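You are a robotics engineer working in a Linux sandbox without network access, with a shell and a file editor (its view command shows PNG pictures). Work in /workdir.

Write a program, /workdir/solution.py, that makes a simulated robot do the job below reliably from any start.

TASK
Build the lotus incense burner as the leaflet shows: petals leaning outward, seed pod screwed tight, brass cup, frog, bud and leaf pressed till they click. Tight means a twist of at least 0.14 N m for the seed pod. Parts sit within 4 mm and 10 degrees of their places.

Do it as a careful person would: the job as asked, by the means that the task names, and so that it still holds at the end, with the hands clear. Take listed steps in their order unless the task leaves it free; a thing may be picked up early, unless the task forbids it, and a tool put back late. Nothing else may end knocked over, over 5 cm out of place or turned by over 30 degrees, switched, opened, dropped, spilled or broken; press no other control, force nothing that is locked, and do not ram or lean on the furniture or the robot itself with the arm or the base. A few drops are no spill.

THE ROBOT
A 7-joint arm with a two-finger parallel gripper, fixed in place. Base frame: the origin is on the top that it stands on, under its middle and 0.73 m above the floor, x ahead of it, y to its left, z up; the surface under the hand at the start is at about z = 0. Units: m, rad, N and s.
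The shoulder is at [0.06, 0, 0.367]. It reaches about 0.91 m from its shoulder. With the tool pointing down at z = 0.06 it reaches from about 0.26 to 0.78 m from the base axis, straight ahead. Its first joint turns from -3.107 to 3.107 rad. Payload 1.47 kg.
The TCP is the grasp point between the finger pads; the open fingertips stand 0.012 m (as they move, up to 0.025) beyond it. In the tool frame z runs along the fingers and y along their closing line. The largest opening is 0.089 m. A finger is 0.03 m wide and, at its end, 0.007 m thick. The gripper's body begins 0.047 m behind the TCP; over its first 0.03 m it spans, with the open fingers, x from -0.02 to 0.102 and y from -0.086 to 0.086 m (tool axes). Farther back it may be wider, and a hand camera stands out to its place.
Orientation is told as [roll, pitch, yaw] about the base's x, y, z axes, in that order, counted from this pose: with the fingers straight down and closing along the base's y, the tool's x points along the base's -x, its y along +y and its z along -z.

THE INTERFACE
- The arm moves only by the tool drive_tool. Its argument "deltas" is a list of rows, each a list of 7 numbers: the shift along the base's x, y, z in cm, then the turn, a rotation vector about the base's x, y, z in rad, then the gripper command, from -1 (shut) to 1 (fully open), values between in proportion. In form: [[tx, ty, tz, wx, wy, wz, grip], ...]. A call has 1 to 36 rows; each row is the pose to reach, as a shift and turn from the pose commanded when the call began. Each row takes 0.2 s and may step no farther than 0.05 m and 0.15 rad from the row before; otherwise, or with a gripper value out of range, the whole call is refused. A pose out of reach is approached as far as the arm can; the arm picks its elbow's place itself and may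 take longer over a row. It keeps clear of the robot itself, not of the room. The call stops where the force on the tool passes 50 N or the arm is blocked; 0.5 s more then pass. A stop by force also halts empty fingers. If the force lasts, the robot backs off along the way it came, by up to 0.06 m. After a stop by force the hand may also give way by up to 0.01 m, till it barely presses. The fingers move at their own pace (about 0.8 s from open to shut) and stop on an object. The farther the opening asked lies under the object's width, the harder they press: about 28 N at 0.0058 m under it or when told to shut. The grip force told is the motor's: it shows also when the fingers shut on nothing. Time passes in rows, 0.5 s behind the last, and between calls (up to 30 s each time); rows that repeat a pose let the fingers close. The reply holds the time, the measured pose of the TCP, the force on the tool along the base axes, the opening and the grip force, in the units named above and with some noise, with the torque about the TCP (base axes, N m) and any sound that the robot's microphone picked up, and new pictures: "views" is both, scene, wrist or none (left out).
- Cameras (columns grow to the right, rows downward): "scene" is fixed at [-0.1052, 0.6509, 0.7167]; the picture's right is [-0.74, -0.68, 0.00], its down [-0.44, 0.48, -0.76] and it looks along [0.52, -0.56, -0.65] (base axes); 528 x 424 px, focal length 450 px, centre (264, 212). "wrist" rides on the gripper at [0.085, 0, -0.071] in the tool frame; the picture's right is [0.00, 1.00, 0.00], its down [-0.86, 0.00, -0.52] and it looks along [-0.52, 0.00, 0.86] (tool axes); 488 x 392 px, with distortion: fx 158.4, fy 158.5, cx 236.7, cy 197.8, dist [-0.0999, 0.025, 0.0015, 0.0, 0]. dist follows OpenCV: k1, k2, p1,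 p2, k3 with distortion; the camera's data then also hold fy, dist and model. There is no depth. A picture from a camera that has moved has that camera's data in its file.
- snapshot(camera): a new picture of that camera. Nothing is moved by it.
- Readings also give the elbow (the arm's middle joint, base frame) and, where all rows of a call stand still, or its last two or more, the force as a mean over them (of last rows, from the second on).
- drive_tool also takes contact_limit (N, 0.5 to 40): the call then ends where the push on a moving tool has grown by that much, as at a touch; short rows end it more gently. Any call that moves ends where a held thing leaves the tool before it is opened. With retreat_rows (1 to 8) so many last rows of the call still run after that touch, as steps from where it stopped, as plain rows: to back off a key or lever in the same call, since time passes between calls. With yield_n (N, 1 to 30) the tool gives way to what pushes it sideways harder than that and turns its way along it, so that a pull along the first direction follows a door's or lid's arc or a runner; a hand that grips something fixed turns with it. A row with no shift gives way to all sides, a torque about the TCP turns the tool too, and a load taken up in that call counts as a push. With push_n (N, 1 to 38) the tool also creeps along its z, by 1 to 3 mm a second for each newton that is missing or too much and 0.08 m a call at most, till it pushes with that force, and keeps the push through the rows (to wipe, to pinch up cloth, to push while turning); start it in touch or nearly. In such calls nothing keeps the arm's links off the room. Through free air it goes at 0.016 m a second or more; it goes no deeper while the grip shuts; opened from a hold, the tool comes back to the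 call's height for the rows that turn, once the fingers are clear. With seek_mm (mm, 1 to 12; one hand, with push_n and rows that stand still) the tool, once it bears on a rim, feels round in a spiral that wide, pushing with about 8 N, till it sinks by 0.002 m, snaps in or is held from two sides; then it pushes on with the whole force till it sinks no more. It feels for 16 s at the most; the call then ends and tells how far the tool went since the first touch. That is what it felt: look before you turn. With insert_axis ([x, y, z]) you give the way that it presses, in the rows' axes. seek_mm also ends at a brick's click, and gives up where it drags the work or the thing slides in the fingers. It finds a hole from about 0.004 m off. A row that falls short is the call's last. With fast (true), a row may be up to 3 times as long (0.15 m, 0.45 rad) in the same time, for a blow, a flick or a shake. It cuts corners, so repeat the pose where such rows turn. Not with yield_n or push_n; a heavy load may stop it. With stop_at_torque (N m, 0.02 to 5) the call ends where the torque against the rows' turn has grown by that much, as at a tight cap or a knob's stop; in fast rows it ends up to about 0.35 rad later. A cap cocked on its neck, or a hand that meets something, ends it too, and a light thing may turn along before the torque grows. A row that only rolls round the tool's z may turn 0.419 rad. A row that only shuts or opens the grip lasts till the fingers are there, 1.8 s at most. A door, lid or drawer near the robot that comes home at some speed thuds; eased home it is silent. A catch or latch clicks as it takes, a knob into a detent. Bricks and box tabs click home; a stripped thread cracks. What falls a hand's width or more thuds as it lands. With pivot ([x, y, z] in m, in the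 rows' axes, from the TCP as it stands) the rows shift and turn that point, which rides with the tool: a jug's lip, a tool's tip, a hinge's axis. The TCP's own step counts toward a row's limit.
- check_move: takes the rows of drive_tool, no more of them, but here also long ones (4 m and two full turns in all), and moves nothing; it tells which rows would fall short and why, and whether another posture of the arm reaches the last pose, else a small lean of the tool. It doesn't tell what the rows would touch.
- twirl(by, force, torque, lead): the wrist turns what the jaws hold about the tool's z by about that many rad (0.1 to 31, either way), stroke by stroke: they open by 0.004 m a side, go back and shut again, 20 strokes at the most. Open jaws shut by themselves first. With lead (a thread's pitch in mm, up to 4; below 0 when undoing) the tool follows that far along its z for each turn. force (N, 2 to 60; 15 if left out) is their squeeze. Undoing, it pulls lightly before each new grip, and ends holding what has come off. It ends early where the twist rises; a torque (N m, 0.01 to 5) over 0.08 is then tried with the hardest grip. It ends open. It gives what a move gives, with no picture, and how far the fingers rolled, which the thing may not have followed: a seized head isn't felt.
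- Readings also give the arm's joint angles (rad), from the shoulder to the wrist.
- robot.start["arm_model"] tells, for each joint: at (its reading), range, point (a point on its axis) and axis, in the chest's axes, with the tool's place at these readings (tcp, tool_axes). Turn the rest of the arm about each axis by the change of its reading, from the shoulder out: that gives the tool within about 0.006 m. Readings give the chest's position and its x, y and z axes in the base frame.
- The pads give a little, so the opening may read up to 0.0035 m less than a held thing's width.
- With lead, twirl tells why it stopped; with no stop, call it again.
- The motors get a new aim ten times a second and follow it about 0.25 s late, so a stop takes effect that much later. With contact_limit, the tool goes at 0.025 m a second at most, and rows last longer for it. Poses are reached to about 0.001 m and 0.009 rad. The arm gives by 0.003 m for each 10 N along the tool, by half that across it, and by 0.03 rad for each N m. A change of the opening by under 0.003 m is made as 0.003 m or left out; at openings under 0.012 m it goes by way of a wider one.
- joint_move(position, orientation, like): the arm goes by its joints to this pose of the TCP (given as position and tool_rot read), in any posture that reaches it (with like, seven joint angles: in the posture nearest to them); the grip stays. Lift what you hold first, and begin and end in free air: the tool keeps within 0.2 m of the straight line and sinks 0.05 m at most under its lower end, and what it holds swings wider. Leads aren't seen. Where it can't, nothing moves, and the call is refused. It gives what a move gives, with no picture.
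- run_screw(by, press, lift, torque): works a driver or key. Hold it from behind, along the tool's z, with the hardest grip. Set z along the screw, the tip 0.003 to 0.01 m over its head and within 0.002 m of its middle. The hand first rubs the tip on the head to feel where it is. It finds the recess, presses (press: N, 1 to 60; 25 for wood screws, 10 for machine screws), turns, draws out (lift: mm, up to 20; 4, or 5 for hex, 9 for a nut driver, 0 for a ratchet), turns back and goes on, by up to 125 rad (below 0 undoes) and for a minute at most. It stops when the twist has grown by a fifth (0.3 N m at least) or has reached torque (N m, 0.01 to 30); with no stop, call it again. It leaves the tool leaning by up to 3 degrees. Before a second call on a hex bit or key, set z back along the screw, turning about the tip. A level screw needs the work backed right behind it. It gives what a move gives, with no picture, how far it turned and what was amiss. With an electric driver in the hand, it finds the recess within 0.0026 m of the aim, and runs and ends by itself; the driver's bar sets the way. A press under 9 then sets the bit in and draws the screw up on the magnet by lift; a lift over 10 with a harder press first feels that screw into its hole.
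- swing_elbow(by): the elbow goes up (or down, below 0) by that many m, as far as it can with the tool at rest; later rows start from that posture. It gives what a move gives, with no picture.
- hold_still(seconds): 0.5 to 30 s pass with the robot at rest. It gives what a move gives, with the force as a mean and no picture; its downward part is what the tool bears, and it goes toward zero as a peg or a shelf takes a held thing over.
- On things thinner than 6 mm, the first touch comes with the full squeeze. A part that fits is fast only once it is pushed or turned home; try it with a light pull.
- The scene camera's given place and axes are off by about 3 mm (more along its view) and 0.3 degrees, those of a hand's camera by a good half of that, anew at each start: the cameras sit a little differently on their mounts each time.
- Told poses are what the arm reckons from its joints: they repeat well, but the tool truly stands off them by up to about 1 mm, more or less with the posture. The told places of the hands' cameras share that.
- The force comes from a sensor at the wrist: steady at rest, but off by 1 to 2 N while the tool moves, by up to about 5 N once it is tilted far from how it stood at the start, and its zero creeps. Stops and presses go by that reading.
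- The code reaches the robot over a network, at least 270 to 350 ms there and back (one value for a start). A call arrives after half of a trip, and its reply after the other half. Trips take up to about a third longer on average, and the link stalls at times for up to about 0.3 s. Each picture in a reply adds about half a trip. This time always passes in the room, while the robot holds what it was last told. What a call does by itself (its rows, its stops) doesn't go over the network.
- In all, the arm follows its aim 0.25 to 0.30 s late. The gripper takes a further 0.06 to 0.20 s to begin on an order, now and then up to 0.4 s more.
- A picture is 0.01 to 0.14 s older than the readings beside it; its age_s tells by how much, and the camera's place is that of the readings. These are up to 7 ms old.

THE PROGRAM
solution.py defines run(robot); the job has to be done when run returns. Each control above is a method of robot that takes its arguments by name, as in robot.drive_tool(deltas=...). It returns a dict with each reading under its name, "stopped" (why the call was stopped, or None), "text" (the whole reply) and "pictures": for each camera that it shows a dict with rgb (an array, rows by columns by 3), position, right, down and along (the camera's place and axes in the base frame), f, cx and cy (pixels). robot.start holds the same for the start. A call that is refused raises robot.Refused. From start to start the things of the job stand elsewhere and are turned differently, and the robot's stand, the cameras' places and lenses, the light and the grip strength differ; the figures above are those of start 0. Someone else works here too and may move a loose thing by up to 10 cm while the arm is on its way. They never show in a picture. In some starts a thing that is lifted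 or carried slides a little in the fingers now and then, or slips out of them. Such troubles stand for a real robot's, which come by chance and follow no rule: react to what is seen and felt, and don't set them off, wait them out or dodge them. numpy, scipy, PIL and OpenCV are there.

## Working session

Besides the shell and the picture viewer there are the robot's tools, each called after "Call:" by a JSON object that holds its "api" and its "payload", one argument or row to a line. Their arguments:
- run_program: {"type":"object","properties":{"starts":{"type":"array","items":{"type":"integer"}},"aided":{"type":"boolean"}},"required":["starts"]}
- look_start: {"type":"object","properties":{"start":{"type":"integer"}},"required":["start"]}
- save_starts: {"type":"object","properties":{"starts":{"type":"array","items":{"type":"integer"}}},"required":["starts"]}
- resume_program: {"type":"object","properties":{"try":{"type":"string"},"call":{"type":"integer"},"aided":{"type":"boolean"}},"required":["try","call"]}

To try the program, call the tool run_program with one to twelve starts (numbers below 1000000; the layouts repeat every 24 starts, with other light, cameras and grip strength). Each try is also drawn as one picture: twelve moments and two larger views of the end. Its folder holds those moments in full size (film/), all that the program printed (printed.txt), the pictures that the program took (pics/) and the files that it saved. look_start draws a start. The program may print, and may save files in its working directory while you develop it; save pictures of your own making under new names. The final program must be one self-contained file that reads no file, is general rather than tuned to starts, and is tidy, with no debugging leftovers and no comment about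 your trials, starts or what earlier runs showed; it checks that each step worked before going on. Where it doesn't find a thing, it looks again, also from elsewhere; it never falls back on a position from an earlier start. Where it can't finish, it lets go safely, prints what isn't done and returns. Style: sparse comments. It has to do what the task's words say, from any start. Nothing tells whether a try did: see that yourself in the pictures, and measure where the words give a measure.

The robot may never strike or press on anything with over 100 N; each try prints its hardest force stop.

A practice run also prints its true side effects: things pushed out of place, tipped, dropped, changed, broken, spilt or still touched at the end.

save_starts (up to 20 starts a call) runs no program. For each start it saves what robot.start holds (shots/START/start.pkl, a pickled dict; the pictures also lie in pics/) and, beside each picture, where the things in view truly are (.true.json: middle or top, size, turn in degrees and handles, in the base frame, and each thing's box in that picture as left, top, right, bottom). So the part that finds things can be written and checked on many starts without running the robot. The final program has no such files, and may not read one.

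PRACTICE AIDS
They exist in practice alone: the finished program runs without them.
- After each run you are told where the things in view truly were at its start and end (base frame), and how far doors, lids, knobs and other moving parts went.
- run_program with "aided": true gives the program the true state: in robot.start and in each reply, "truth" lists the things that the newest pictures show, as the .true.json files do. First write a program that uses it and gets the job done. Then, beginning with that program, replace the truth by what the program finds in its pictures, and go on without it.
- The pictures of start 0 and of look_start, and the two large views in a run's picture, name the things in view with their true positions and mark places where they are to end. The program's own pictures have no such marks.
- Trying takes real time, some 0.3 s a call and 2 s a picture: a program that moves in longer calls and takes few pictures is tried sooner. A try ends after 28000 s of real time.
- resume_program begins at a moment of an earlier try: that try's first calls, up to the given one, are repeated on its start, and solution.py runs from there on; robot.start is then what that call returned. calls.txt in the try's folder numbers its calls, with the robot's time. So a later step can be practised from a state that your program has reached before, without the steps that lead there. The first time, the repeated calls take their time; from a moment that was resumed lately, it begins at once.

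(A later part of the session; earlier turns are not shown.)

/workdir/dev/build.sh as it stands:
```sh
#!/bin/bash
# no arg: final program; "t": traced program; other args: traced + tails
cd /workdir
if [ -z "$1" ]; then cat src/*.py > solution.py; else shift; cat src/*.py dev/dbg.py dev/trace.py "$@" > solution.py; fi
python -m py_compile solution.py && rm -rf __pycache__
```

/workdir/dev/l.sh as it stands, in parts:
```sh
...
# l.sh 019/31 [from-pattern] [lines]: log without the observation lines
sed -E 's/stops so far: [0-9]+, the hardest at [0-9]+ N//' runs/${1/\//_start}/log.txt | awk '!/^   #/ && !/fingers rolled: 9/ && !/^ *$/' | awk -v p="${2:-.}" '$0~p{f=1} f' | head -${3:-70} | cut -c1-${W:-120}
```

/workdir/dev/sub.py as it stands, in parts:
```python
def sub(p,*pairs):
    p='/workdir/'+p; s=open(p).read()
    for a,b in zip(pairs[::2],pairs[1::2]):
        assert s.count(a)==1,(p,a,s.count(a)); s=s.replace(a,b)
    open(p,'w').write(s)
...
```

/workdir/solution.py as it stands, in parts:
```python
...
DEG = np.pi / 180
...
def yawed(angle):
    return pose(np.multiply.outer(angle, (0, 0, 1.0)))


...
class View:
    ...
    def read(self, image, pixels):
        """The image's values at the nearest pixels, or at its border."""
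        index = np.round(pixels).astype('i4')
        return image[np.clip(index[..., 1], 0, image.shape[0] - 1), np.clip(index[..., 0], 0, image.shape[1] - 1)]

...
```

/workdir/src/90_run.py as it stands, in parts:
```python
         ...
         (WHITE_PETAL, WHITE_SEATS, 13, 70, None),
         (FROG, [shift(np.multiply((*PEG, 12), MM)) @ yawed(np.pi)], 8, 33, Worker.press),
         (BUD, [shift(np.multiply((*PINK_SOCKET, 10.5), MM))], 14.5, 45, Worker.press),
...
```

Call:
{"api": "run_program", "payload": {
  "starts": [88,101,102,106,114,96,117,87,77,84],
  "aided": true
}}

```text
start 88: the program ran to its end; ended at 190 s after 84 calls; force stops 0; side effects: none; picture: runs/041_start88/film.png
truly, at the start (base frame, m): lotus leaf dish middle [0.32, 0.183, 0.028], turned -96.0 degrees; small pink petal middle [0.21, -0.009, 0.039], turned -2.0 degrees; small pink petal middle [0.477, -0.067, 0.005], turned 148.0 degrees; small pink petal middle [0.38, -0.25, 0.005], turned 35.0 degrees; small pink petal middle [0.227, -0.267, 0.005], turned -132.0 degrees; small pink petal middle [0.456, -0.101, 0.006], turned 68.0 degrees; large white petal middle [0.1, 0.338, 0.006], turned -127.0 degrees; large white petal middle [0.246, 0.445, 0.037], turned 0.0 degrees; large white petal middle [0.013, 0.376, 0.006], turned 157.0 degrees; large white petal middle [0.498, 0.517, 0.006], turned -152.0 degrees; large white petal middle [0.321, 0.408, 0.037], turned 0.0 degrees; incense cone middle [0.432, -0.084, 0.017], turned -35.0 degrees; seed pod middle [0.349, -0.022, 0.041], turned 88.0 degrees; brass incense cup middle [0.412, -0.035, 0.01], turned -87.0 degrees; lotus bud middle [0.345, -0.135, 0.066], turned -92.0 degrees; lotus leaf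 middle [0.383, 0.515, 0.05], turned -90.0 degrees
truly, at the end (base frame, m): lotus leaf dish middle [0.32, 0.183, 0.028], turned -96.0 degrees; small pink petal middle [0.21, -0.009, 0.039], turned -2.0 degrees; small pink petal middle [0.477, -0.067, 0.005], turned 148.0 degrees; small pink petal middle [0.38, -0.25, 0.005], turned 35.0 degrees; small pink petal middle [0.227, -0.267, 0.005], turned -132.0 degrees; small pink petal middle [0.456, -0.101, 0.006], turned 68.0 degrees; large white petal middle [0.1, 0.338, 0.006], turned -127.0 degrees; large white petal middle [0.246, 0.445, 0.037], turned 0.0 degrees; large white petal middle [0.013, 0.376, 0.006], turned 157.0 degrees; large white petal middle [0.498, 0.517, 0.006], turned -152.0 degrees; large white petal middle [0.321, 0.408, 0.037], turned 0.0 degrees; incense cone middle [0.432, -0.084, 0.017], turned -35.0 degrees; seed pod middle [0.349, -0.022, 0.041], turned 88.0 degrees; brass incense cup middle [0.412, -0.035, 0.01], turned -87.0 degrees; lotus bud middle [0.345, -0.135, 0.066], turned -92.0 degrees; lotus leaf middle [0.383, 0.515, 0.05], turned -90.0 degrees

start 101: the program ran to its end; ended at 193 s after 84 calls; force stops 0; side effects: none; picture: runs/041_start101/film.png
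truly, at the start (base frame, m): lotus leaf dish middle [0.319, 0.182, 0.028], turned -90.0 degrees; small pink petal middle [0.34, -0.247, 0.005], turned -17.0 degrees; small pink petal middle [0.45, -0.123, 0.005], turned -120.0 degrees; small pink petal middle [0.17, -0.134, 0.005], turned 62.0 degrees; small pink petal middle [0.471, -0.157, 0.005], turned -154.0 degrees; large white petal middle [0.241, 0.56, 0.023], turned -83.0 degrees; large white petal middle [0.246, 0.445, 0.037], turned 0.0 degrees; large white petal middle [0.295, 0.338, 0.024], turned 100.0 degrees; large white petal middle [0.118, 0.462, 0.006], turned -46.0 degrees; large white petal middle [0.152, 0.317, 0.006], turned -3.0 degrees; incense cone middle [0.473, 0.11, 0.017], turned -137.0 degrees; seed pod middle [0.378, -0.025, 0.041], turned 90.0 degrees; brass incense cup middle [0.459, 0.001, 0.01], turned 54.0 degrees; lotus bud middle [0.378, -0.138, 0.066], turned -90.0 degrees; lotus leaf middle [0.583, 0.463, 0.015], turned 62.0 degrees; burner frog middle [0.383, 0.39, 0.036], turned -90.0 degrees
truly, at the end (base frame, m): lotus leaf dish middle [0.319, 0.182, 0.028], turned -90.0 degrees; small pink petal middle [0.34, -0.247, 0.005], turned -17.0 degrees; small pink petal middle [0.45, -0.123, 0.005], turned -120.0 degrees; small pink petal middle [0.471, -0.157, 0.005], turned -154.0 degrees; large white petal middle [0.241, 0.56, 0.023], turned -83.0 degrees; large white petal middle [0.246, 0.445, 0.037], turned 0.0 degrees; large white petal middle [0.295, 0.338, 0.024], turned 100.0 degrees; large white petal middle [0.118, 0.462, 0.006], turned -46.0 degrees; large white petal middle [0.152, 0.317, 0.006], turned -3.0 degrees; incense cone middle [0.473, 0.11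, 0.017], turned -137.0 degrees; seed pod middle [0.378, -0.025, 0.041], turned 90.0 degrees; brass incense cup middle [0.459, 0.001, 0.01], turned 54.0 degrees; lotus bud middle [0.378, -0.138, 0.066], turned -90.0 degrees; lotus leaf middle [0.583, 0.463, 0.015], turned 62.0 degrees; burner frog middle [0.231, 0.182, 0.027], turned -87.0 degrees; petal rack middle [0.303, -0.085, 0.01], turned -90.0 degrees

start 102: the program ran to its end; ended at 197 s after 86 calls; force stops 0; side effects: none; picture: runs/041_start102/film.png
truly, at the start (base frame, m): lotus leaf dish middle [0.294, -0.191, 0.028], turned -139.0 degrees; small pink petal middle [0.106, -0.265, 0.039], turned -45.0 degrees; small pink petal middle [0.281, -0.573, 0.005], turned -76.0 degrees; small pink petal middle [0.011, -0.525, 0.005], turned -168.0 degrees; small pink petal middle [0.17, -0.484, 0.005], turned 172.0 degrees; large white petal middle [0.521, 0.078, 0.037], turned -44.0 degrees; large white petal middle [0.235, 0.122, 0.006], turned -162.0 degrees; large white petal middle [0.418, -0.029, 0.037], turned -44.0 degrees; large white petal middle [0.397, 0.2, 0.006], turned 100.0 degrees; large white petal middle [0.498, -0.054, 0.037], turned -44.0 degrees; incense cone middle [-0.08, -0.315, 0.017], turned -174.0 degrees; seed pod middle [0.199, -0.371, 0.041], turned 45.0 degrees; brass incense cup middle [-0.092, -0.422, 0.01], turned -13.0 degrees; lotus bud middle [0.118, -0.45, 0.066], turned -135.0 degrees; lotus leaf middle [0.604, -0.092, 0.015], turned 173.0 degrees; burner frog middle [0.53, -0.11, 0.036], turned -134.0 degrees
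truly, at the end (base frame, m): lotus leaf dish middle [0.294, -0.191, 0.028], turned -139.0 degrees; small pink petal middle [0.106, -0.265, 0.039], turned -45.0 degrees; small pink petal middle [0.17, -0.484, 0.005], turned 172.0 degrees; large white petal middle [0.521, 0.078, 0.037], turned -44.0 degrees; large white petal middle [0.235, 0.122, 0.006], turned -162.0 degrees; large white petal middle [0.418, -0.029, 0.037], turned -44.0 degrees; large white petal middle [0.397, 0.2, 0.006], turned 100.0 degrees; large white petal middle [0.498, -0.054, 0.037], turned -44.0 degrees; incense cone middle [-0.08, -0.315, 0.017], turned -174.0 degrees; seed pod middle [0.199, -0.371, 0.041], turned 45.0 degrees; brass incense cup middle [-0.092, -0.422, 0.01], turned -13.0 degrees; lotus bud middle [0.118, -0.45, 0.066], turned -135.0 degrees; lotus leaf middle [0.604, -0.092, 0.015], turned 173.0 degrees; burner frog middle [0.236, -0.125, 0.027], turned -135.0 degrees; petal rack middle [0.104, -0.359, 0.01], turned -135.0 degrees; leaflet middle [0.489, -0.361, 0.133], turned -134.0 degrees

start 106: the program ran to its end; ended at 189 s after 85 calls; force stops 0; side effects: none; picture: runs/041_start106/film.png
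truly, at the start (base frame, m): lotus leaf dish middle [0.34, 0.184, 0.028], turned -85.0 degrees; small pink petal middle [0.31, -0.254, 0.005], turned -144.0 degrees; small pink petal middle [0.238, -0.085, 0.039], turned 0.0 degrees; small pink petal middle [0.169, -0.19, 0.005], turned -118.0 degrees; small pink petal middle [0.491, -0.043, 0.005], turned 136.0 degrees; small pink petal middle [0.551, -0.143, 0.005], turned 71.0 degrees; large white petal middle [0.246, 0.519, 0.037], turned 0.0 degrees; large white petal middle [0.032, 0.463, 0.006], turned 86.0 degrees; large white petal middle [0.065, 0.345, 0.006], turned -24.0 degrees; large white petal middle [0.321, 0.482, 0.037], turned 0.0 degrees; large white petal middle [0.321, 0.408, 0.037], turned 0.0 degrees; incense cone middle [0.495, -0.142, 0.017], turned 17.0 degrees; seed pod middle [0.378, -0.025, 0.041], turned 90.0 degrees; brass incense cup middle [0.458, -0.05, 0.01], turned 80.0 degrees; lotus bud middle [0.378, -0.138, 0.066], turned -90.0 degrees; lotus leaf middle [0.475, 0.496, 0.015], turned -113.0 degrees
truly, at the end (base frame, m): lotus leaf dish middle [0.339, 0.184, 0.028], turned -85.0 degrees; small pink petal middle [0.31, -0.254, 0.005], turned -144.0 degrees; small pink petal middle [0.238, -0.085, 0.039], turned 0.0 degrees; small pink petal middle [0.169, -0.19, 0.005], turned -118.0 degrees; small pink petal middle [0.491, -0.043, 0.005], turned 136.0 degrees; small pink petal middle [0.551, -0.143, 0.005], turned 71.0 degrees; large white petal middle [0.246, 0.519, 0.037], turned 0.0 degrees; large white petal middle [0.032, 0.463, 0.006], turned 86.0 degrees; large white petal middle [0.065, 0.345, 0.006], turned -24.0 degrees; large white petal middle [0.321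, 0.482, 0.037], turned 0.0 degrees; large white petal middle [0.321, 0.408, 0.037], turned 0.0 degrees; incense cone middle [0.495, -0.142, 0.017], turned 17.0 degrees; seed pod middle [0.378, -0.025, 0.041], turned 90.0 degrees; brass incense cup middle [0.458, -0.05, 0.01], turned 80.0 degrees; lotus bud middle [0.378, -0.138, 0.066], turned -90.0 degrees; lotus leaf middle [0.475, 0.496, 0.015], turned -113.0 degrees

start 114: the program ran to its end; ended at 181 s after 83 calls; force stops 0; side effects: none; picture: runs/041_start114/film.png
truly, at the start (base frame, m): lotus leaf dish middle [0.313, 0.178, 0.028], turned -88.0 degrees; small pink petal middle [0.275, -0.27, 0.005], turned -3.0 degrees; small pink petal middle [0.252, -0.184, 0.024], turned 128.0 degrees; small pink petal middle [0.308, -0.051, 0.039], turned 0.0 degrees; small pink petal middle [0.515, -0.126, 0.005], turned 110.0 degrees; large white petal middle [0.113, 0.528, 0.006], turned 127.0 degrees; large white petal middle [0.253, 0.581, 0.006], turned 161.0 degrees; large white petal middle [0.119, 0.289, 0.006], turned -86.0 degrees; large white petal middle [0.321, 0.482, 0.037], turned 0.0 degrees; large white petal middle [0.468, 0.453, 0.006], turned 63.0 degrees; incense cone middle [0.461, 0.265, 0.017], turned 36.0 degrees; seed pod middle [0.378, -0.025, 0.041], turned 90.0 degrees; brass incense cup middle [0.533, -0.092, 0.01], turned 35.0 degrees; lotus bud middle [0.378, -0.138, 0.066], turned -90.0 degrees; lotus leaf middle [0.56, 0.469, 0.015], turned -24.0 degrees; burner frog middle [0.383, 0.39, 0.036], turned -90.0 degrees
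truly, at the end (base frame, m): lotus leaf dish middle [0.313, 0.178, 0.028], turned -88.0 degrees; small pink petal middle [0.275, -0.27, 0.005], turned -3.0 degrees; small pink petal middle [0.252, -0.184, 0.024], turned 128.0 degrees; small pink petal middle [0.308, -0.051, 0.039], turned 0.0 degrees; small pink petal middle [0.515, -0.126, 0.005], turned 110.0 degrees; large white petal middle [0.113, 0.528, 0.006], turned 127.0 degrees; large white petal middle [0.253, 0.581, 0.006], turned 161.0 degrees; large white petal middle [0.119, 0.289, 0.006], turned -86.0 degrees; large white petal middle [0.321, 0.482, 0.037], turned 0.0 degrees; large white petal middle [0.468, 0.453, 0.006], turned 63.0 degrees; incense cone middle [0.461, 0.265, 0.017], turned 36.0 degrees; seed pod middle [0.378, -0.025, 0.041], turned 90.0 degrees; brass incense cup middle [0.533, -0.092, 0.01], turned 35.0 degrees; lotus bud middle [0.378, -0.138, 0.066], turned -90.0 degrees; lotus leaf middle [0.56, 0.469, 0.015], turned -24.0 degrees; burner frog middle [0.225, 0.175, 0.027], turned -87.0 degrees

start 96: the program ran to its end; ended at 397 s after 150 calls; force stops 0; side effects: none; picture: runs/041_start96/film.png
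truly, at the start (base frame, m): lotus leaf dish middle [0.285, 0.035, 0.028], turned -92.0 degrees; small pink petal middle [0.374, -0.119, 0.022], turned -92.0 degrees; small pink petal middle [0.584, -0.316, 0.005], turned -101.0 degrees; small pink petal middle [0.37, -0.376, 0.005], turned 119.0 degrees; small pink petal middle [0.308, -0.201, 0.039], turned 0.0 degrees; small pink petal middle [0.439, -0.228, 0.005], turned -142.0 degrees; large white petal middle [0.238, 0.396, 0.024], turned -74.0 degrees; large white petal middle [0.158, 0.318, 0.006], turned 6.0 degrees; large white petal middle [0.549, 0.294, 0.006], turned 15.0 degrees; large white petal middle [0.321, 0.332, 0.037], turned 0.0 degrees; large white petal middle [0.525, 0.394, 0.006], turned 175.0 degrees; incense cone middle [0.528, -0.327, 0.017], turned -54.0 degrees; seed pod middle [0.378, -0.175, 0.041], turned 90.0 degrees; lotus bud middle [0.378, -0.288, 0.066], turned -90.0 degrees; lotus leaf middle [0.406, 0.329, 0.026], turned 152.0 degrees; burner frog middle [0.383, 0.24, 0.036], turned -90.0 degrees
truly, at the end (base frame, m): lotus leaf dish middle [0.318, 0.044, 0.028], turned -93.0 degrees; small pink petal middle [0.374, -0.119, 0.022], turned -92.0 degrees; small pink petal middle [0.584, -0.316, 0.005], turned -101.0 degrees; small pink petal middle [0.308, -0.201, 0.039], turned 0.0 degrees; large white petal middle [0.238, 0.396, 0.024], turned -74.0 degrees; large white petal middle [0.158, 0.318, 0.006], turned 6.0 degrees; large white petal middle [0.549, 0.294, 0.006], turned 15.0 degrees; large white petal middle [0.321, 0.332, 0.037], turned 0.0 degrees; large white petal middle [0.525, 0.394, 0.006], turned 175.0 degrees; incense cone middle [0.528, -0.327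, 0.017], turned -54.0 degrees; seed pod middle [0.318, 0.044, 0.062], turned 147.0 degrees; lotus leaf middle [0.406, 0.329, 0.026], turned 152.0 degrees; burner frog middle [0.23, 0.049, 0.027], turned -90.0 degrees; petal rack middle [0.303, -0.235, 0.01], turned -90.0 degrees; leaflet middle [0.599, 0.017, 0.133], turned -91.0 degrees; petal rack middle [0.303, 0.295, 0.01], turned -90.0 degrees

start 117: the program ran to its end; ended at 198 s after 90 calls; force stops 0; side effects: none; picture: runs/041_start117/film.png
truly, at the start (base frame, m): lotus leaf dish middle [0.302, 0.132, 0.028], turned -82.0 degrees; small pink petal middle [0.238, -0.067, 0.039], turned 0.0 degrees; small pink petal middle [0.45, -0.072, 0.005], turned -60.0 degrees; small pink petal middle [0.467, -0.27, 0.005], turned -50.0 degrees; small pink petal middle [0.274, -0.253, 0.02], turned 98.0 degrees; small pink petal middle [0.487, -0.179, 0.005], turned 39.0 degrees; large white petal middle [0.044, 0.374, 0.006], turned -166.0 degrees; large white petal middle [0.152, 0.354, 0.006], turned 87.0 degrees; large white petal middle [0.25, 0.512, 0.022], turned -66.0 degrees; large white petal middle [0.4, 0.569, 0.006], turned -177.0 degrees; large white petal middle [0.321, 0.358, 0.037], turned 0.0 degrees; incense cone middle [0.47, 0.173, 0.017], turned -73.0 degrees; seed pod middle [0.378, -0.075, 0.041], turned 90.0 degrees; brass incense cup middle [0.606, -0.137, 0.01], turned -139.0 degrees; lotus bud middle [0.378, -0.188, 0.066], turned -90.0 degrees; lotus leaf middle [0.53, 0.445, 0.015], turned 19.0 degrees
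truly, at the end (base frame, m): lotus leaf dish middle [0.302, 0.132, 0.028], turned -83.0 degrees; small pink petal middle [0.238, -0.067, 0.039], turned 0.0 degrees; small pink petal middle [0.45, -0.072, 0.005], turned -60.0 degrees; small pink petal middle [0.274, -0.253, 0.02], turned 98.0 degrees; small pink petal middle [0.487, -0.179, 0.005], turned 39.0 degrees; large white petal middle [0.044, 0.374, 0.006], turned -166.0 degrees; large white petal middle [0.152, 0.354, 0.006], turned 87.0 degrees; large white petal middle [0.25, 0.512, 0.022], turned -66.0 degrees; large white petal middle [0.4, 0.569, 0.006], turned -177.0 degrees; large white petal middle [0.321, 0.358, 0.037], turned 0.0 degrees; incense cone middle [0.47, 0.173, 0.017], turned -73.0 degrees; seed pod middle [0.378, -0.075, 0.041], turned 90.0 degrees; brass incense cup middle [0.606, -0.137, 0.01], turned -139.0 degrees; lotus leaf middle [0.53, 0.445, 0.015], turned 19.0 degrees; burner frog middle [0.215, 0.121, 0.027], turned -77.0 degrees; petal rack middle [0.303, -0.135, 0.01], turned -90.0 degrees

start 87: the program ran to its end; ended at 198 s after 87 calls; force stops 0; side effects: none; picture: runs/041_start87/film.png
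truly, at the start (base frame, m): lotus leaf dish middle [0.29, 0.183, 0.028], turned -83.0 degrees; small pink petal middle [0.213, -0.015, 0.039], turned 1.0 degrees; small pink petal middle [0.352, -0.214, 0.005], turned 5.0 degrees; small pink petal middle [0.542, -0.092, 0.005], turned 62.0 degrees; small pink petal middle [0.253, -0.258, 0.005], turned -169.0 degrees; small pink petal middle [0.454, -0.102, 0.005], turned 57.0 degrees; large white petal middle [0.567, 0.469, 0.006], turned 26.0 degrees; large white petal middle [0.254, 0.446, 0.037], turned -1.0 degrees; large white petal middle [0.101, 0.441, 0.006], turned -41.0 degrees; large white petal middle [0.451, 0.441, 0.006], turned -153.0 degrees; large white petal middle [0.184, 0.547, 0.016], turned 2.0 degrees; incense cone middle [0.422, 0.023, 0.017], turned -35.0 degrees; seed pod middle [0.353, -0.021, 0.041], turned 91.0 degrees; lotus bud middle [0.354, -0.135, 0.066], turned -89.0 degrees; lotus leaf middle [0.392, 0.513, 0.05], turned -91.0 degrees; burner frog middle [0.389, 0.389, 0.036], turned -91.0 degrees
truly, at the end (base frame, m): lotus leaf dish middle [0.29, 0.183, 0.028], turned -83.0 degrees; small pink petal middle [0.213, -0.015, 0.039], turned 1.0 degrees; small pink petal middle [0.352, -0.214, 0.005], turned 5.0 degrees; small pink petal middle [0.542, -0.092, 0.005], turned 62.0 degrees; small pink petal middle [0.253, -0.258, 0.005], turned -169.0 degrees; small pink petal middle [0.454, -0.102, 0.005], turned 57.0 degrees; large white petal middle [0.567, 0.469, 0.006], turned 26.0 degrees; large white petal middle [0.254, 0.446, 0.037], turned -1.0 degrees; large white petal middle [0.101, 0.441, 0.006], turned -41.0 degrees; large white petal middle [0.451, 0.441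, 0.006], turned -153.0 degrees; large white petal middle [0.184, 0.547, 0.016], turned 2.0 degrees; incense cone middle [0.422, 0.023, 0.017], turned -35.0 degrees; seed pod middle [0.353, -0.021, 0.041], turned 91.0 degrees; lotus bud middle [0.354, -0.135, 0.066], turned -89.0 degrees; lotus leaf middle [0.392, 0.513, 0.05], turned -91.0 degrees; burner frog middle [0.203, 0.173, 0.027], turned -83.0 degrees

start 77: the program ran to its end; ended at 192 s after 82 calls; force stops 0; side effects: none; picture: runs/041_start77/film.png
truly, at the start (base frame, m): lotus leaf dish middle [0.319, 0.181, 0.028], turned -90.0 degrees; small pink petal middle [0.339, -0.247, 0.005], turned -17.0 degrees; small pink petal middle [0.45, -0.123, 0.005], turned -120.0 degrees; small pink petal middle [0.16, -0.215, 0.005], turned 78.0 degrees; small pink petal middle [0.17, -0.134, 0.005], turned 62.0 degrees; small pink petal middle [0.471, -0.157, 0.005], turned -154.0 degrees; large white petal middle [0.241, 0.56, 0.023], turned -83.0 degrees; large white petal middle [0.246, 0.445, 0.037], turned 0.0 degrees; large white petal middle [0.295, 0.338, 0.024], turned 100.0 degrees; large white petal middle [0.119, 0.462, 0.006], turned -46.0 degrees; large white petal middle [0.152, 0.317, 0.006], turned -3.0 degrees; incense cone middle [0.473, 0.11, 0.017], turned -137.0 degrees; seed pod middle [0.378, -0.025, 0.041], turned 90.0 degrees; brass incense cup middle [0.459, 0.001, 0.01], turned 54.0 degrees; lotus bud middle [0.378, -0.138, 0.066], turned -90.0 degrees; lotus leaf middle [0.583, 0.463, 0.015], turned 62.0 degrees
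truly, at the end (base frame, m): lotus leaf dish middle [0.319, 0.181, 0.028], turned -90.0 degrees; small pink petal middle [0.339, -0.247, 0.005], turned -17.0 degrees; small pink petal middle [0.45, -0.123, 0.005], turned -120.0 degrees; small pink petal middle [0.16, -0.215, 0.005], turned 78.0 degrees; small pink petal middle [0.17, -0.134, 0.005], turned 62.0 degrees; small pink petal middle [0.471, -0.157, 0.005], turned -154.0 degrees; large white petal middle [0.241, 0.56, 0.023], turned -83.0 degrees; large white petal middle [0.246, 0.445, 0.037], turned 0.0 degrees; large white petal middle [0.295, 0.338, 0.024], turned 100.0 degrees; large white petal middle [0.119, 0.462, 0.006], turned -46.0 degrees; large white petal middle [0.152, 0.317, 0.006], turned -3.0 degrees; incense cone middle [0.473, 0.11, 0.017], turned -137.0 degrees; seed pod middle [0.378, -0.025, 0.041], turned 90.0 degrees; brass incense cup middle [0.459, 0.001, 0.01], turned 54.0 degrees; lotus leaf middle [0.583, 0.463, 0.015], turned 62.0 degrees; burner frog middle [0.231, 0.182, 0.027], turned -92.0 degrees

start 84: the program ran to its end; ended at 197 s after 90 calls; force stops 0; side effects: none; picture: runs/041_start84/film.png
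truly, at the start (base frame, m): lotus leaf dish middle [0.336, 0.065, 0.028], turned -90.0 degrees; small pink petal middle [0.47, -0.125, 0.005], turned -52.0 degrees; small pink petal middle [0.515, -0.27, 0.005], turned -163.0 degrees; small pink petal middle [0.282, -0.367, 0.005], turned -98.0 degrees; small pink petal middle [0.344, -0.333, 0.005], turned 102.0 degrees; small pink petal middle [0.127, -0.353, 0.005], turned -143.0 degrees; large white petal middle [0.109, 0.315, 0.006], turned -160.0 degrees; large white petal middle [0.272, 0.336, 0.037], turned 4.0 degrees; large white petal middle [0.356, 0.242, 0.024], turned 113.0 degrees; large white petal middle [0.154, 0.52, 0.006], turned 75.0 degrees; large white petal middle [0.349, 0.304, 0.037], turned 4.0 degrees; incense cone middle [0.465, 0.251, 0.017], turned 58.0 degrees; seed pod middle [0.378, -0.125, 0.041], turned 90.0 degrees; brass incense cup middle [0.539, -0.166, 0.01], turned 45.0 degrees; lotus bud middle [0.378, -0.238, 0.066], turned -90.0 degrees; lotus leaf middle [0.429, 0.43, 0.025], turned 128.0 degrees
truly, at the end (base frame, m): lotus leaf dish middle [0.336, 0.065, 0.028], turned -90.0 degrees; small pink petal middle [0.47, -0.125, 0.005], turned -52.0 degrees; small pink petal middle [0.515, -0.27, 0.005], turned -163.0 degrees; small pink petal middle [0.282, -0.367, 0.005], turned -98.0 degrees; small pink petal middle [0.344, -0.333, 0.005], turned 102.0 degrees; small pink petal middle [0.127, -0.353, 0.005], turned -143.0 degrees; large white petal middle [0.109, 0.315, 0.006], turned -160.0 degrees; large white petal middle [0.272, 0.336, 0.037], turned 4.0 degrees; large white petal middle [0.356, 0.242, 0.024], turned 113.0 degrees; large white petal middle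 [0.349, 0.304, 0.037], turned 4.0 degrees; seed pod middle [0.378, -0.125, 0.041], turned 90.0 degrees; brass incense cup middle [0.539, -0.166, 0.01], turned 45.0 degrees; lotus bud middle [0.378, -0.238, 0.066], turned -90.0 degrees; burner frog middle [0.248, 0.065, 0.027], turned -85.0 degrees; petal rack middle [0.303, -0.185, 0.01], turned -90.0 degrees; leaflet middle [0.593, 0.091, 0.133], turned -90.0 degrees
```

```bash
cd /workdir; for s in 88 101 102 106 114 96 117 87 77 84; do echo "== $s"; grep -v "confirm\|^   #\|press\|heard\|down\|refused" runs/041_start$s/log.txt | awk '/true/{printf "%s:%s/%s ", $2,$5,$9; next}{print ""; print substr($0,1,90)}' | grep -v "^$" | tail -n +3 | cut -c1-260; done
```

```text
== 88
  seated #16 s0.87 m0.72/0.72 0.2,0.0,2.5 r -0.5,1.3,-0.0
#17 c36 t87 frog 382,390,20 t2 y180 m0.85 v4
  plan 0.7 dish 233,193,12 t0 y174 lean 16 15 pad 4,-0,22  in 1s
  held #20 w33.7 s0.32 3.8,-0.3,21.4 3,0,-1
  seated #27 s0.65 m0.76/0.82 -0.3,0.7,0.5 r -0.1,0.5,-0.0
#30 c69 t154 frog 232,192,11 t0 y174 m0.82 v4
TICK frog #31 c80 t182
end 189.7
== 101
#14:-90.0/149.9 #15:-90.0/0.6 #16:-90.0/0.6 
#17 c36 t89 frog 384,390,20 t1 y177 m0.88 v4
  plan 0.7 dish 232,182,12 t0 y180 lean 15 15 pad 4,0,22  in 1s
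#19:-90.0/-3.1 
  held #20 w32.9 s0.56 4.2,0.1,21.4 1,-1,-0
#21:-87.0/-6.1 #22:-87.0/-3.2 #23:-87.0/-3.3 #24:-87.0/-3.2 #25:-87.0/-3.2 #26:-87.0/-3.2 #27:-87.0/-3.2 
  seated #27 s0.66 m0.73/0.78 -0.1,0.4,1.0 r -1.3,-0.4,0.0
#28:-87.0/-3.2 
#30 c68 t156 frog 232,181,13 t1 y180 m0.73 v4
#31:-87.0/-3.2 
TICK frog #31 c80 t184
#33:-87.0/-3.2 
end 193.1
== 102
#14:-134.0/-9.7 #15:-134.0/-9.7 #16:-134.0/1.9 #17:-134.0/1.9 
  seated #17 s0.76 m0.66/0.66 0.2,-0.1,2.4 r -0.2,0.8,-0.2
#18 c39 t91 frog 529,-111,20 t0 y132 m0.81 v4
  plan 1.2 dish 235,-124,12 t0 y131 lean 23 23 pad 7,-0,22  in 1s
#18:-134.0/-3.7 #19:-134.0/-3.7 #20:-134.0/-3.7 #21:-134.0/-3.7 
  held #21 w34.1 s0.38 7.6,1.2,22.6 1,1,-1
#22:-135.0/-2.7 #23:-135.0/-3.7 #24:-135.0/-3.7 #25:-135.0/-4.1 #26:-135.0/-4.1 #27:-135.0/-4.1 #28:-135.0/-4.1 
  seated #28 s0.54 m0.72/0.77 0.4,0.1,0.9 r -1.6,0.7,0.0
#29:-135.0/-3.8 #30:-135.0/-3.8 
#31 c69 t156 frog 235,-125,13 t2 y132 m0.72 v4
#31:-135.0/-2.6 #32:-135.0/-2.5 
TICK frog #32 c81 t185
#33:-135.0/-3.8 #34:-135.0/-3.8 
end 196.4
== 106
  seated #16 s0.85 m0.71/0.72 0.2,0.0,2.1 r -0.3,1.2,-0.1
#17 c37 t86 frog 383,390,20 t2 y179 m0.84 v4
  plan 0.7 dish 252,177,12 t0 y-176 lean 15 15 pad 4,0,22  in 1s
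  held #20 w33.6 s0.30 4.4,-0.2,21.1 3,-1,-1
#27:-84.0/-1.7 
  seated #28 s0.66 m0.76/0.79 -0.4,0.9,1.4 r -0.0,0.0,0.0
#30:-84.0/-1.5 
#31 c70 t153 frog 252,176,14 t0 y-177 m0.76 v4
TICK frog #32 c81 t180
#33:-84.0/-1.5 
end 188.2
== 114
#14:-90.0/131.3 #15:-90.0/4.9 #16:-90.0/4.9 
#17 c36 t81 frog 383,388,20 t1 y179 m0.84 v4
  plan 0.6 dish 225,174,12 t0 y-178 lean 16 15 pad 4,-0,22  in 1s
#17:-90.0/-0.7 #18:-90.0/-0.7 #19:-90.0/-0.7 #20:-90.0/-0.7 
  held #20 w34.0 s0.32 2.8,0.2,20.2 -0,0,0
#27:-88.0/-0.2 
  seated #27 s0.67 m0.74/0.76 -0.4,0.4,1.4 r -0.2,0.2,-0.0
#28:-88.0/-0.1 
#30 c68 t146 frog 226,174,14 t0 y-180 m0.74 v4
TICK frog #31 c79 t172
#33:-87.0/-1.1 
end 181.0
== 96
  seated #15 s0.68 m0.82/0.84 0.2,0.1,0.6 r 0.2,0.8,0.1
#16 c34 t86 seed pod 377,-176,21 t1 y-34 m0.89 v2
  plan -0.3 dish 284,34,41 t0 y-2 lean 7 8 pad -0,-0,16  out 1s
  held #19 w36.7 s0.81 -0.1,-0.0,16.7 1,-1,-1
#26:-90.0/149.9 #27:-90.0/149.9 
  seated #27 s0.73 m0.78/0.77 -0.4,-0.1,4.9 r -0.0,0.4,-0.1
#28 c61 t142 seed pod 283,34,46 t0 y-2 m0.78 v2
#28:-90.0/149.9 #29:-90.0/149.9 
     fingers rolled: 9.006
     fingers rolled: 9.006
     fingers rolled: 0.541 stopped: the twist at the wrist rose to the torque asked for
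  tight True [-0.04, -0.02, 0.25] [-0.6 -1.   3.4] 4
#30:-90.0/149.9 #32:-90.0/149.9 
TICK seed pod #32 c87 t266
#33:-90.0/149.9 #34:-90.0/149.9 #35:-90.0/149.9 
#37 c96 t282 frog 382,240,20 t1 y177 m0.81 v4
  plan 0.5 dish 230,49,12 t0 y177 lean 22 23 pad 7,-0,22  in 1s
#37:-90.0/-3.1 #38:-90.0/-3.1 #39:-90.0/-3.1 #40:-90.0/-3.1 
  held #40 w34.1 s0.35 6.9,-0.1,22.5 -1,1,0
#47:-91.0/-2.2 
  seated #47 s0.71 m0.75/0.75 0.6,-0.2,-0.7 r -1.2,-0.1,-0.0
#48:-91.0/-2.0 #49:-91.0/-2.0 
#50 c132 t354 frog 229,48,12 t1 y177 m0.75 v4
TICK frog #51 c145 t386
#53:-90.0/-3.0 
end 396.5
== 117
#13:-90.0/170.8 #14:-90.0/170.8 #15:-90.0/2.6 #16:-90.0/2.6 
  seated #16 s0.79 m0.69/0.69 0.4,0.1,2.0 r -0.6,1.2,0.0
#17 c36 t83 frog 383,339,20 t1 y177 m0.77 v4
  plan 0.8 dish 214,119,12 t0 y-173 lean 23 23 pad 7,-0,22  in 1s
#17:-90.0/-3.2 #18:-90.0/-3.2 #19:-90.0/-3.2 #20:-90.0/-3.2 
  held #20 w34.1 s0.32 6.9,-0.1,21.4 1,0,-1
#21:-79.0/-14.2 #22:-78.0/-4.6 #23:-78.0/-4.4 #24:-78.0/-4.4 #25:-78.0/-4.4 #26:-77.0/-5.4 #27:-77.0/-4.2 #28:-77.0/-4.2 #29:-77.0/-4.2 
  seated #29 s0.61 m0.69/0.71 -0.4,0.6,1.1 r -0.9,0.3,-0.0
#30:-77.0/-5.9 #31:-77.0/-5.9 
#32 c71 t158 frog 215,119,13 t1 y-171 m0.69 v4
#32:-77.0/-4.2 #33:-77.0/-4.2 
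TICK frog #33 c84 t186
#34:-77.0/-5.9 #35:-77.0/-5.9 
end 197.4
== 87
#13:-91.0/154.9 #14:-91.0/154.9 #16:-91.0/14.7 
#17 c37 t90 frog 390,387,20 t1 y178 m0.81 v4
  plan 0.8 dish 203,172,12 t0 y-173 lean 15 15 pad 4,-0,22  in 1s
#18:-91.0/-1.1 #19:-91.0/-1.1 
  held #20 w34.0 s0.29 4.1,0.2,21.2 1,-0,-0
#27:-82.0/-1.4 
  seated #27 s0.67 m0.74/0.75 -0.8,0.6,1.1 r -0.8,0.5,-0.0
#28:-82.0/-1.4 
#30 c69 t157 frog 204,172,13 t1 y-173 m0.74 v4
TICK frog #31 c82 t187
#33:-83.0/-0.4 
end 197.5
== 77
#17 c36 t92 frog 382,390,20 t0 y-178 m0.79 v4
  plan 0.6 dish 231,182,12 t0 y180 lean 15 15 pad 4,0,22  in 1s
  held #20 w33.9 s0.33 3.9,0.6,22.5 0,-2,0
  seated #27 s0.60 m0.73/0.77 -0.6,0.4,1.9 r 0.0,-0.7,-0.0
#30 c66 t154 frog 231,181,14 t1 y177 m0.73 v4
TICK frog #31 c78 t183
end 191.7
== 84
#14:-86.0/1.9 
  seated #17 s0.73 m0.66/0.72 -0.1,0.0,1.4 r -0.1,1.1,-0.1
#18 c40 t90 frog 412,290,20 t1 y-177 m0.82 v4
  plan 0.8 dish 248,65,12 t0 y180 lean 22 22 pad 7,-0,22  in 1s
#19:-86.0/-1.1 #20:-86.0/-1.1 
  held #21 w33.6 s0.25 6.8,0.6,21.2 1,-0,-1
#22:-89.0/2.0 #23:-89.0/-1.5 #24:-88.0/-2.5 #25:-88.0/-2.0 #26:-88.0/-2.0 #27:-88.0/-2.0 #28:-88.0/-2.0 
  seated #28 s0.58 m0.69/0.71 0.2,-0.3,-0.2 r -1.0,0.3,-0.0
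#29:-88.0/-2.4 #30:-88.0/-2.4 
#31 c73 t158 frog 248,65,12 t1 y-179 m0.69 v4
#31:-88.0/-0.5 #32:-88.0/-0.5 
TICK frog #32 c85 t188
#33:-85.0/-5.4 #34:-85.0/-5.4 
end 196.7
```

```bash
cd /workdir; export OMP_NUM_THREADS=1; cat > /tmp/p.py <<'EOF'
exec(open('dev/sub.py').read())
sub('src/90_run.py','''@ yawed(np.pi)], 8, 33''','''@ yawed(178 * DEG)], 8, 33''')
EOF
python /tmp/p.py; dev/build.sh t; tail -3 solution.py
```

```text
    Job.build=build
    globals()['print']=lambda *a,**k:__import__('builtins').print(*a,**k) if k or not ': ' in str(a[0]) or 'Not' in str(a[0]) or 'Error' in str(a[0]) else None
_trace()
```

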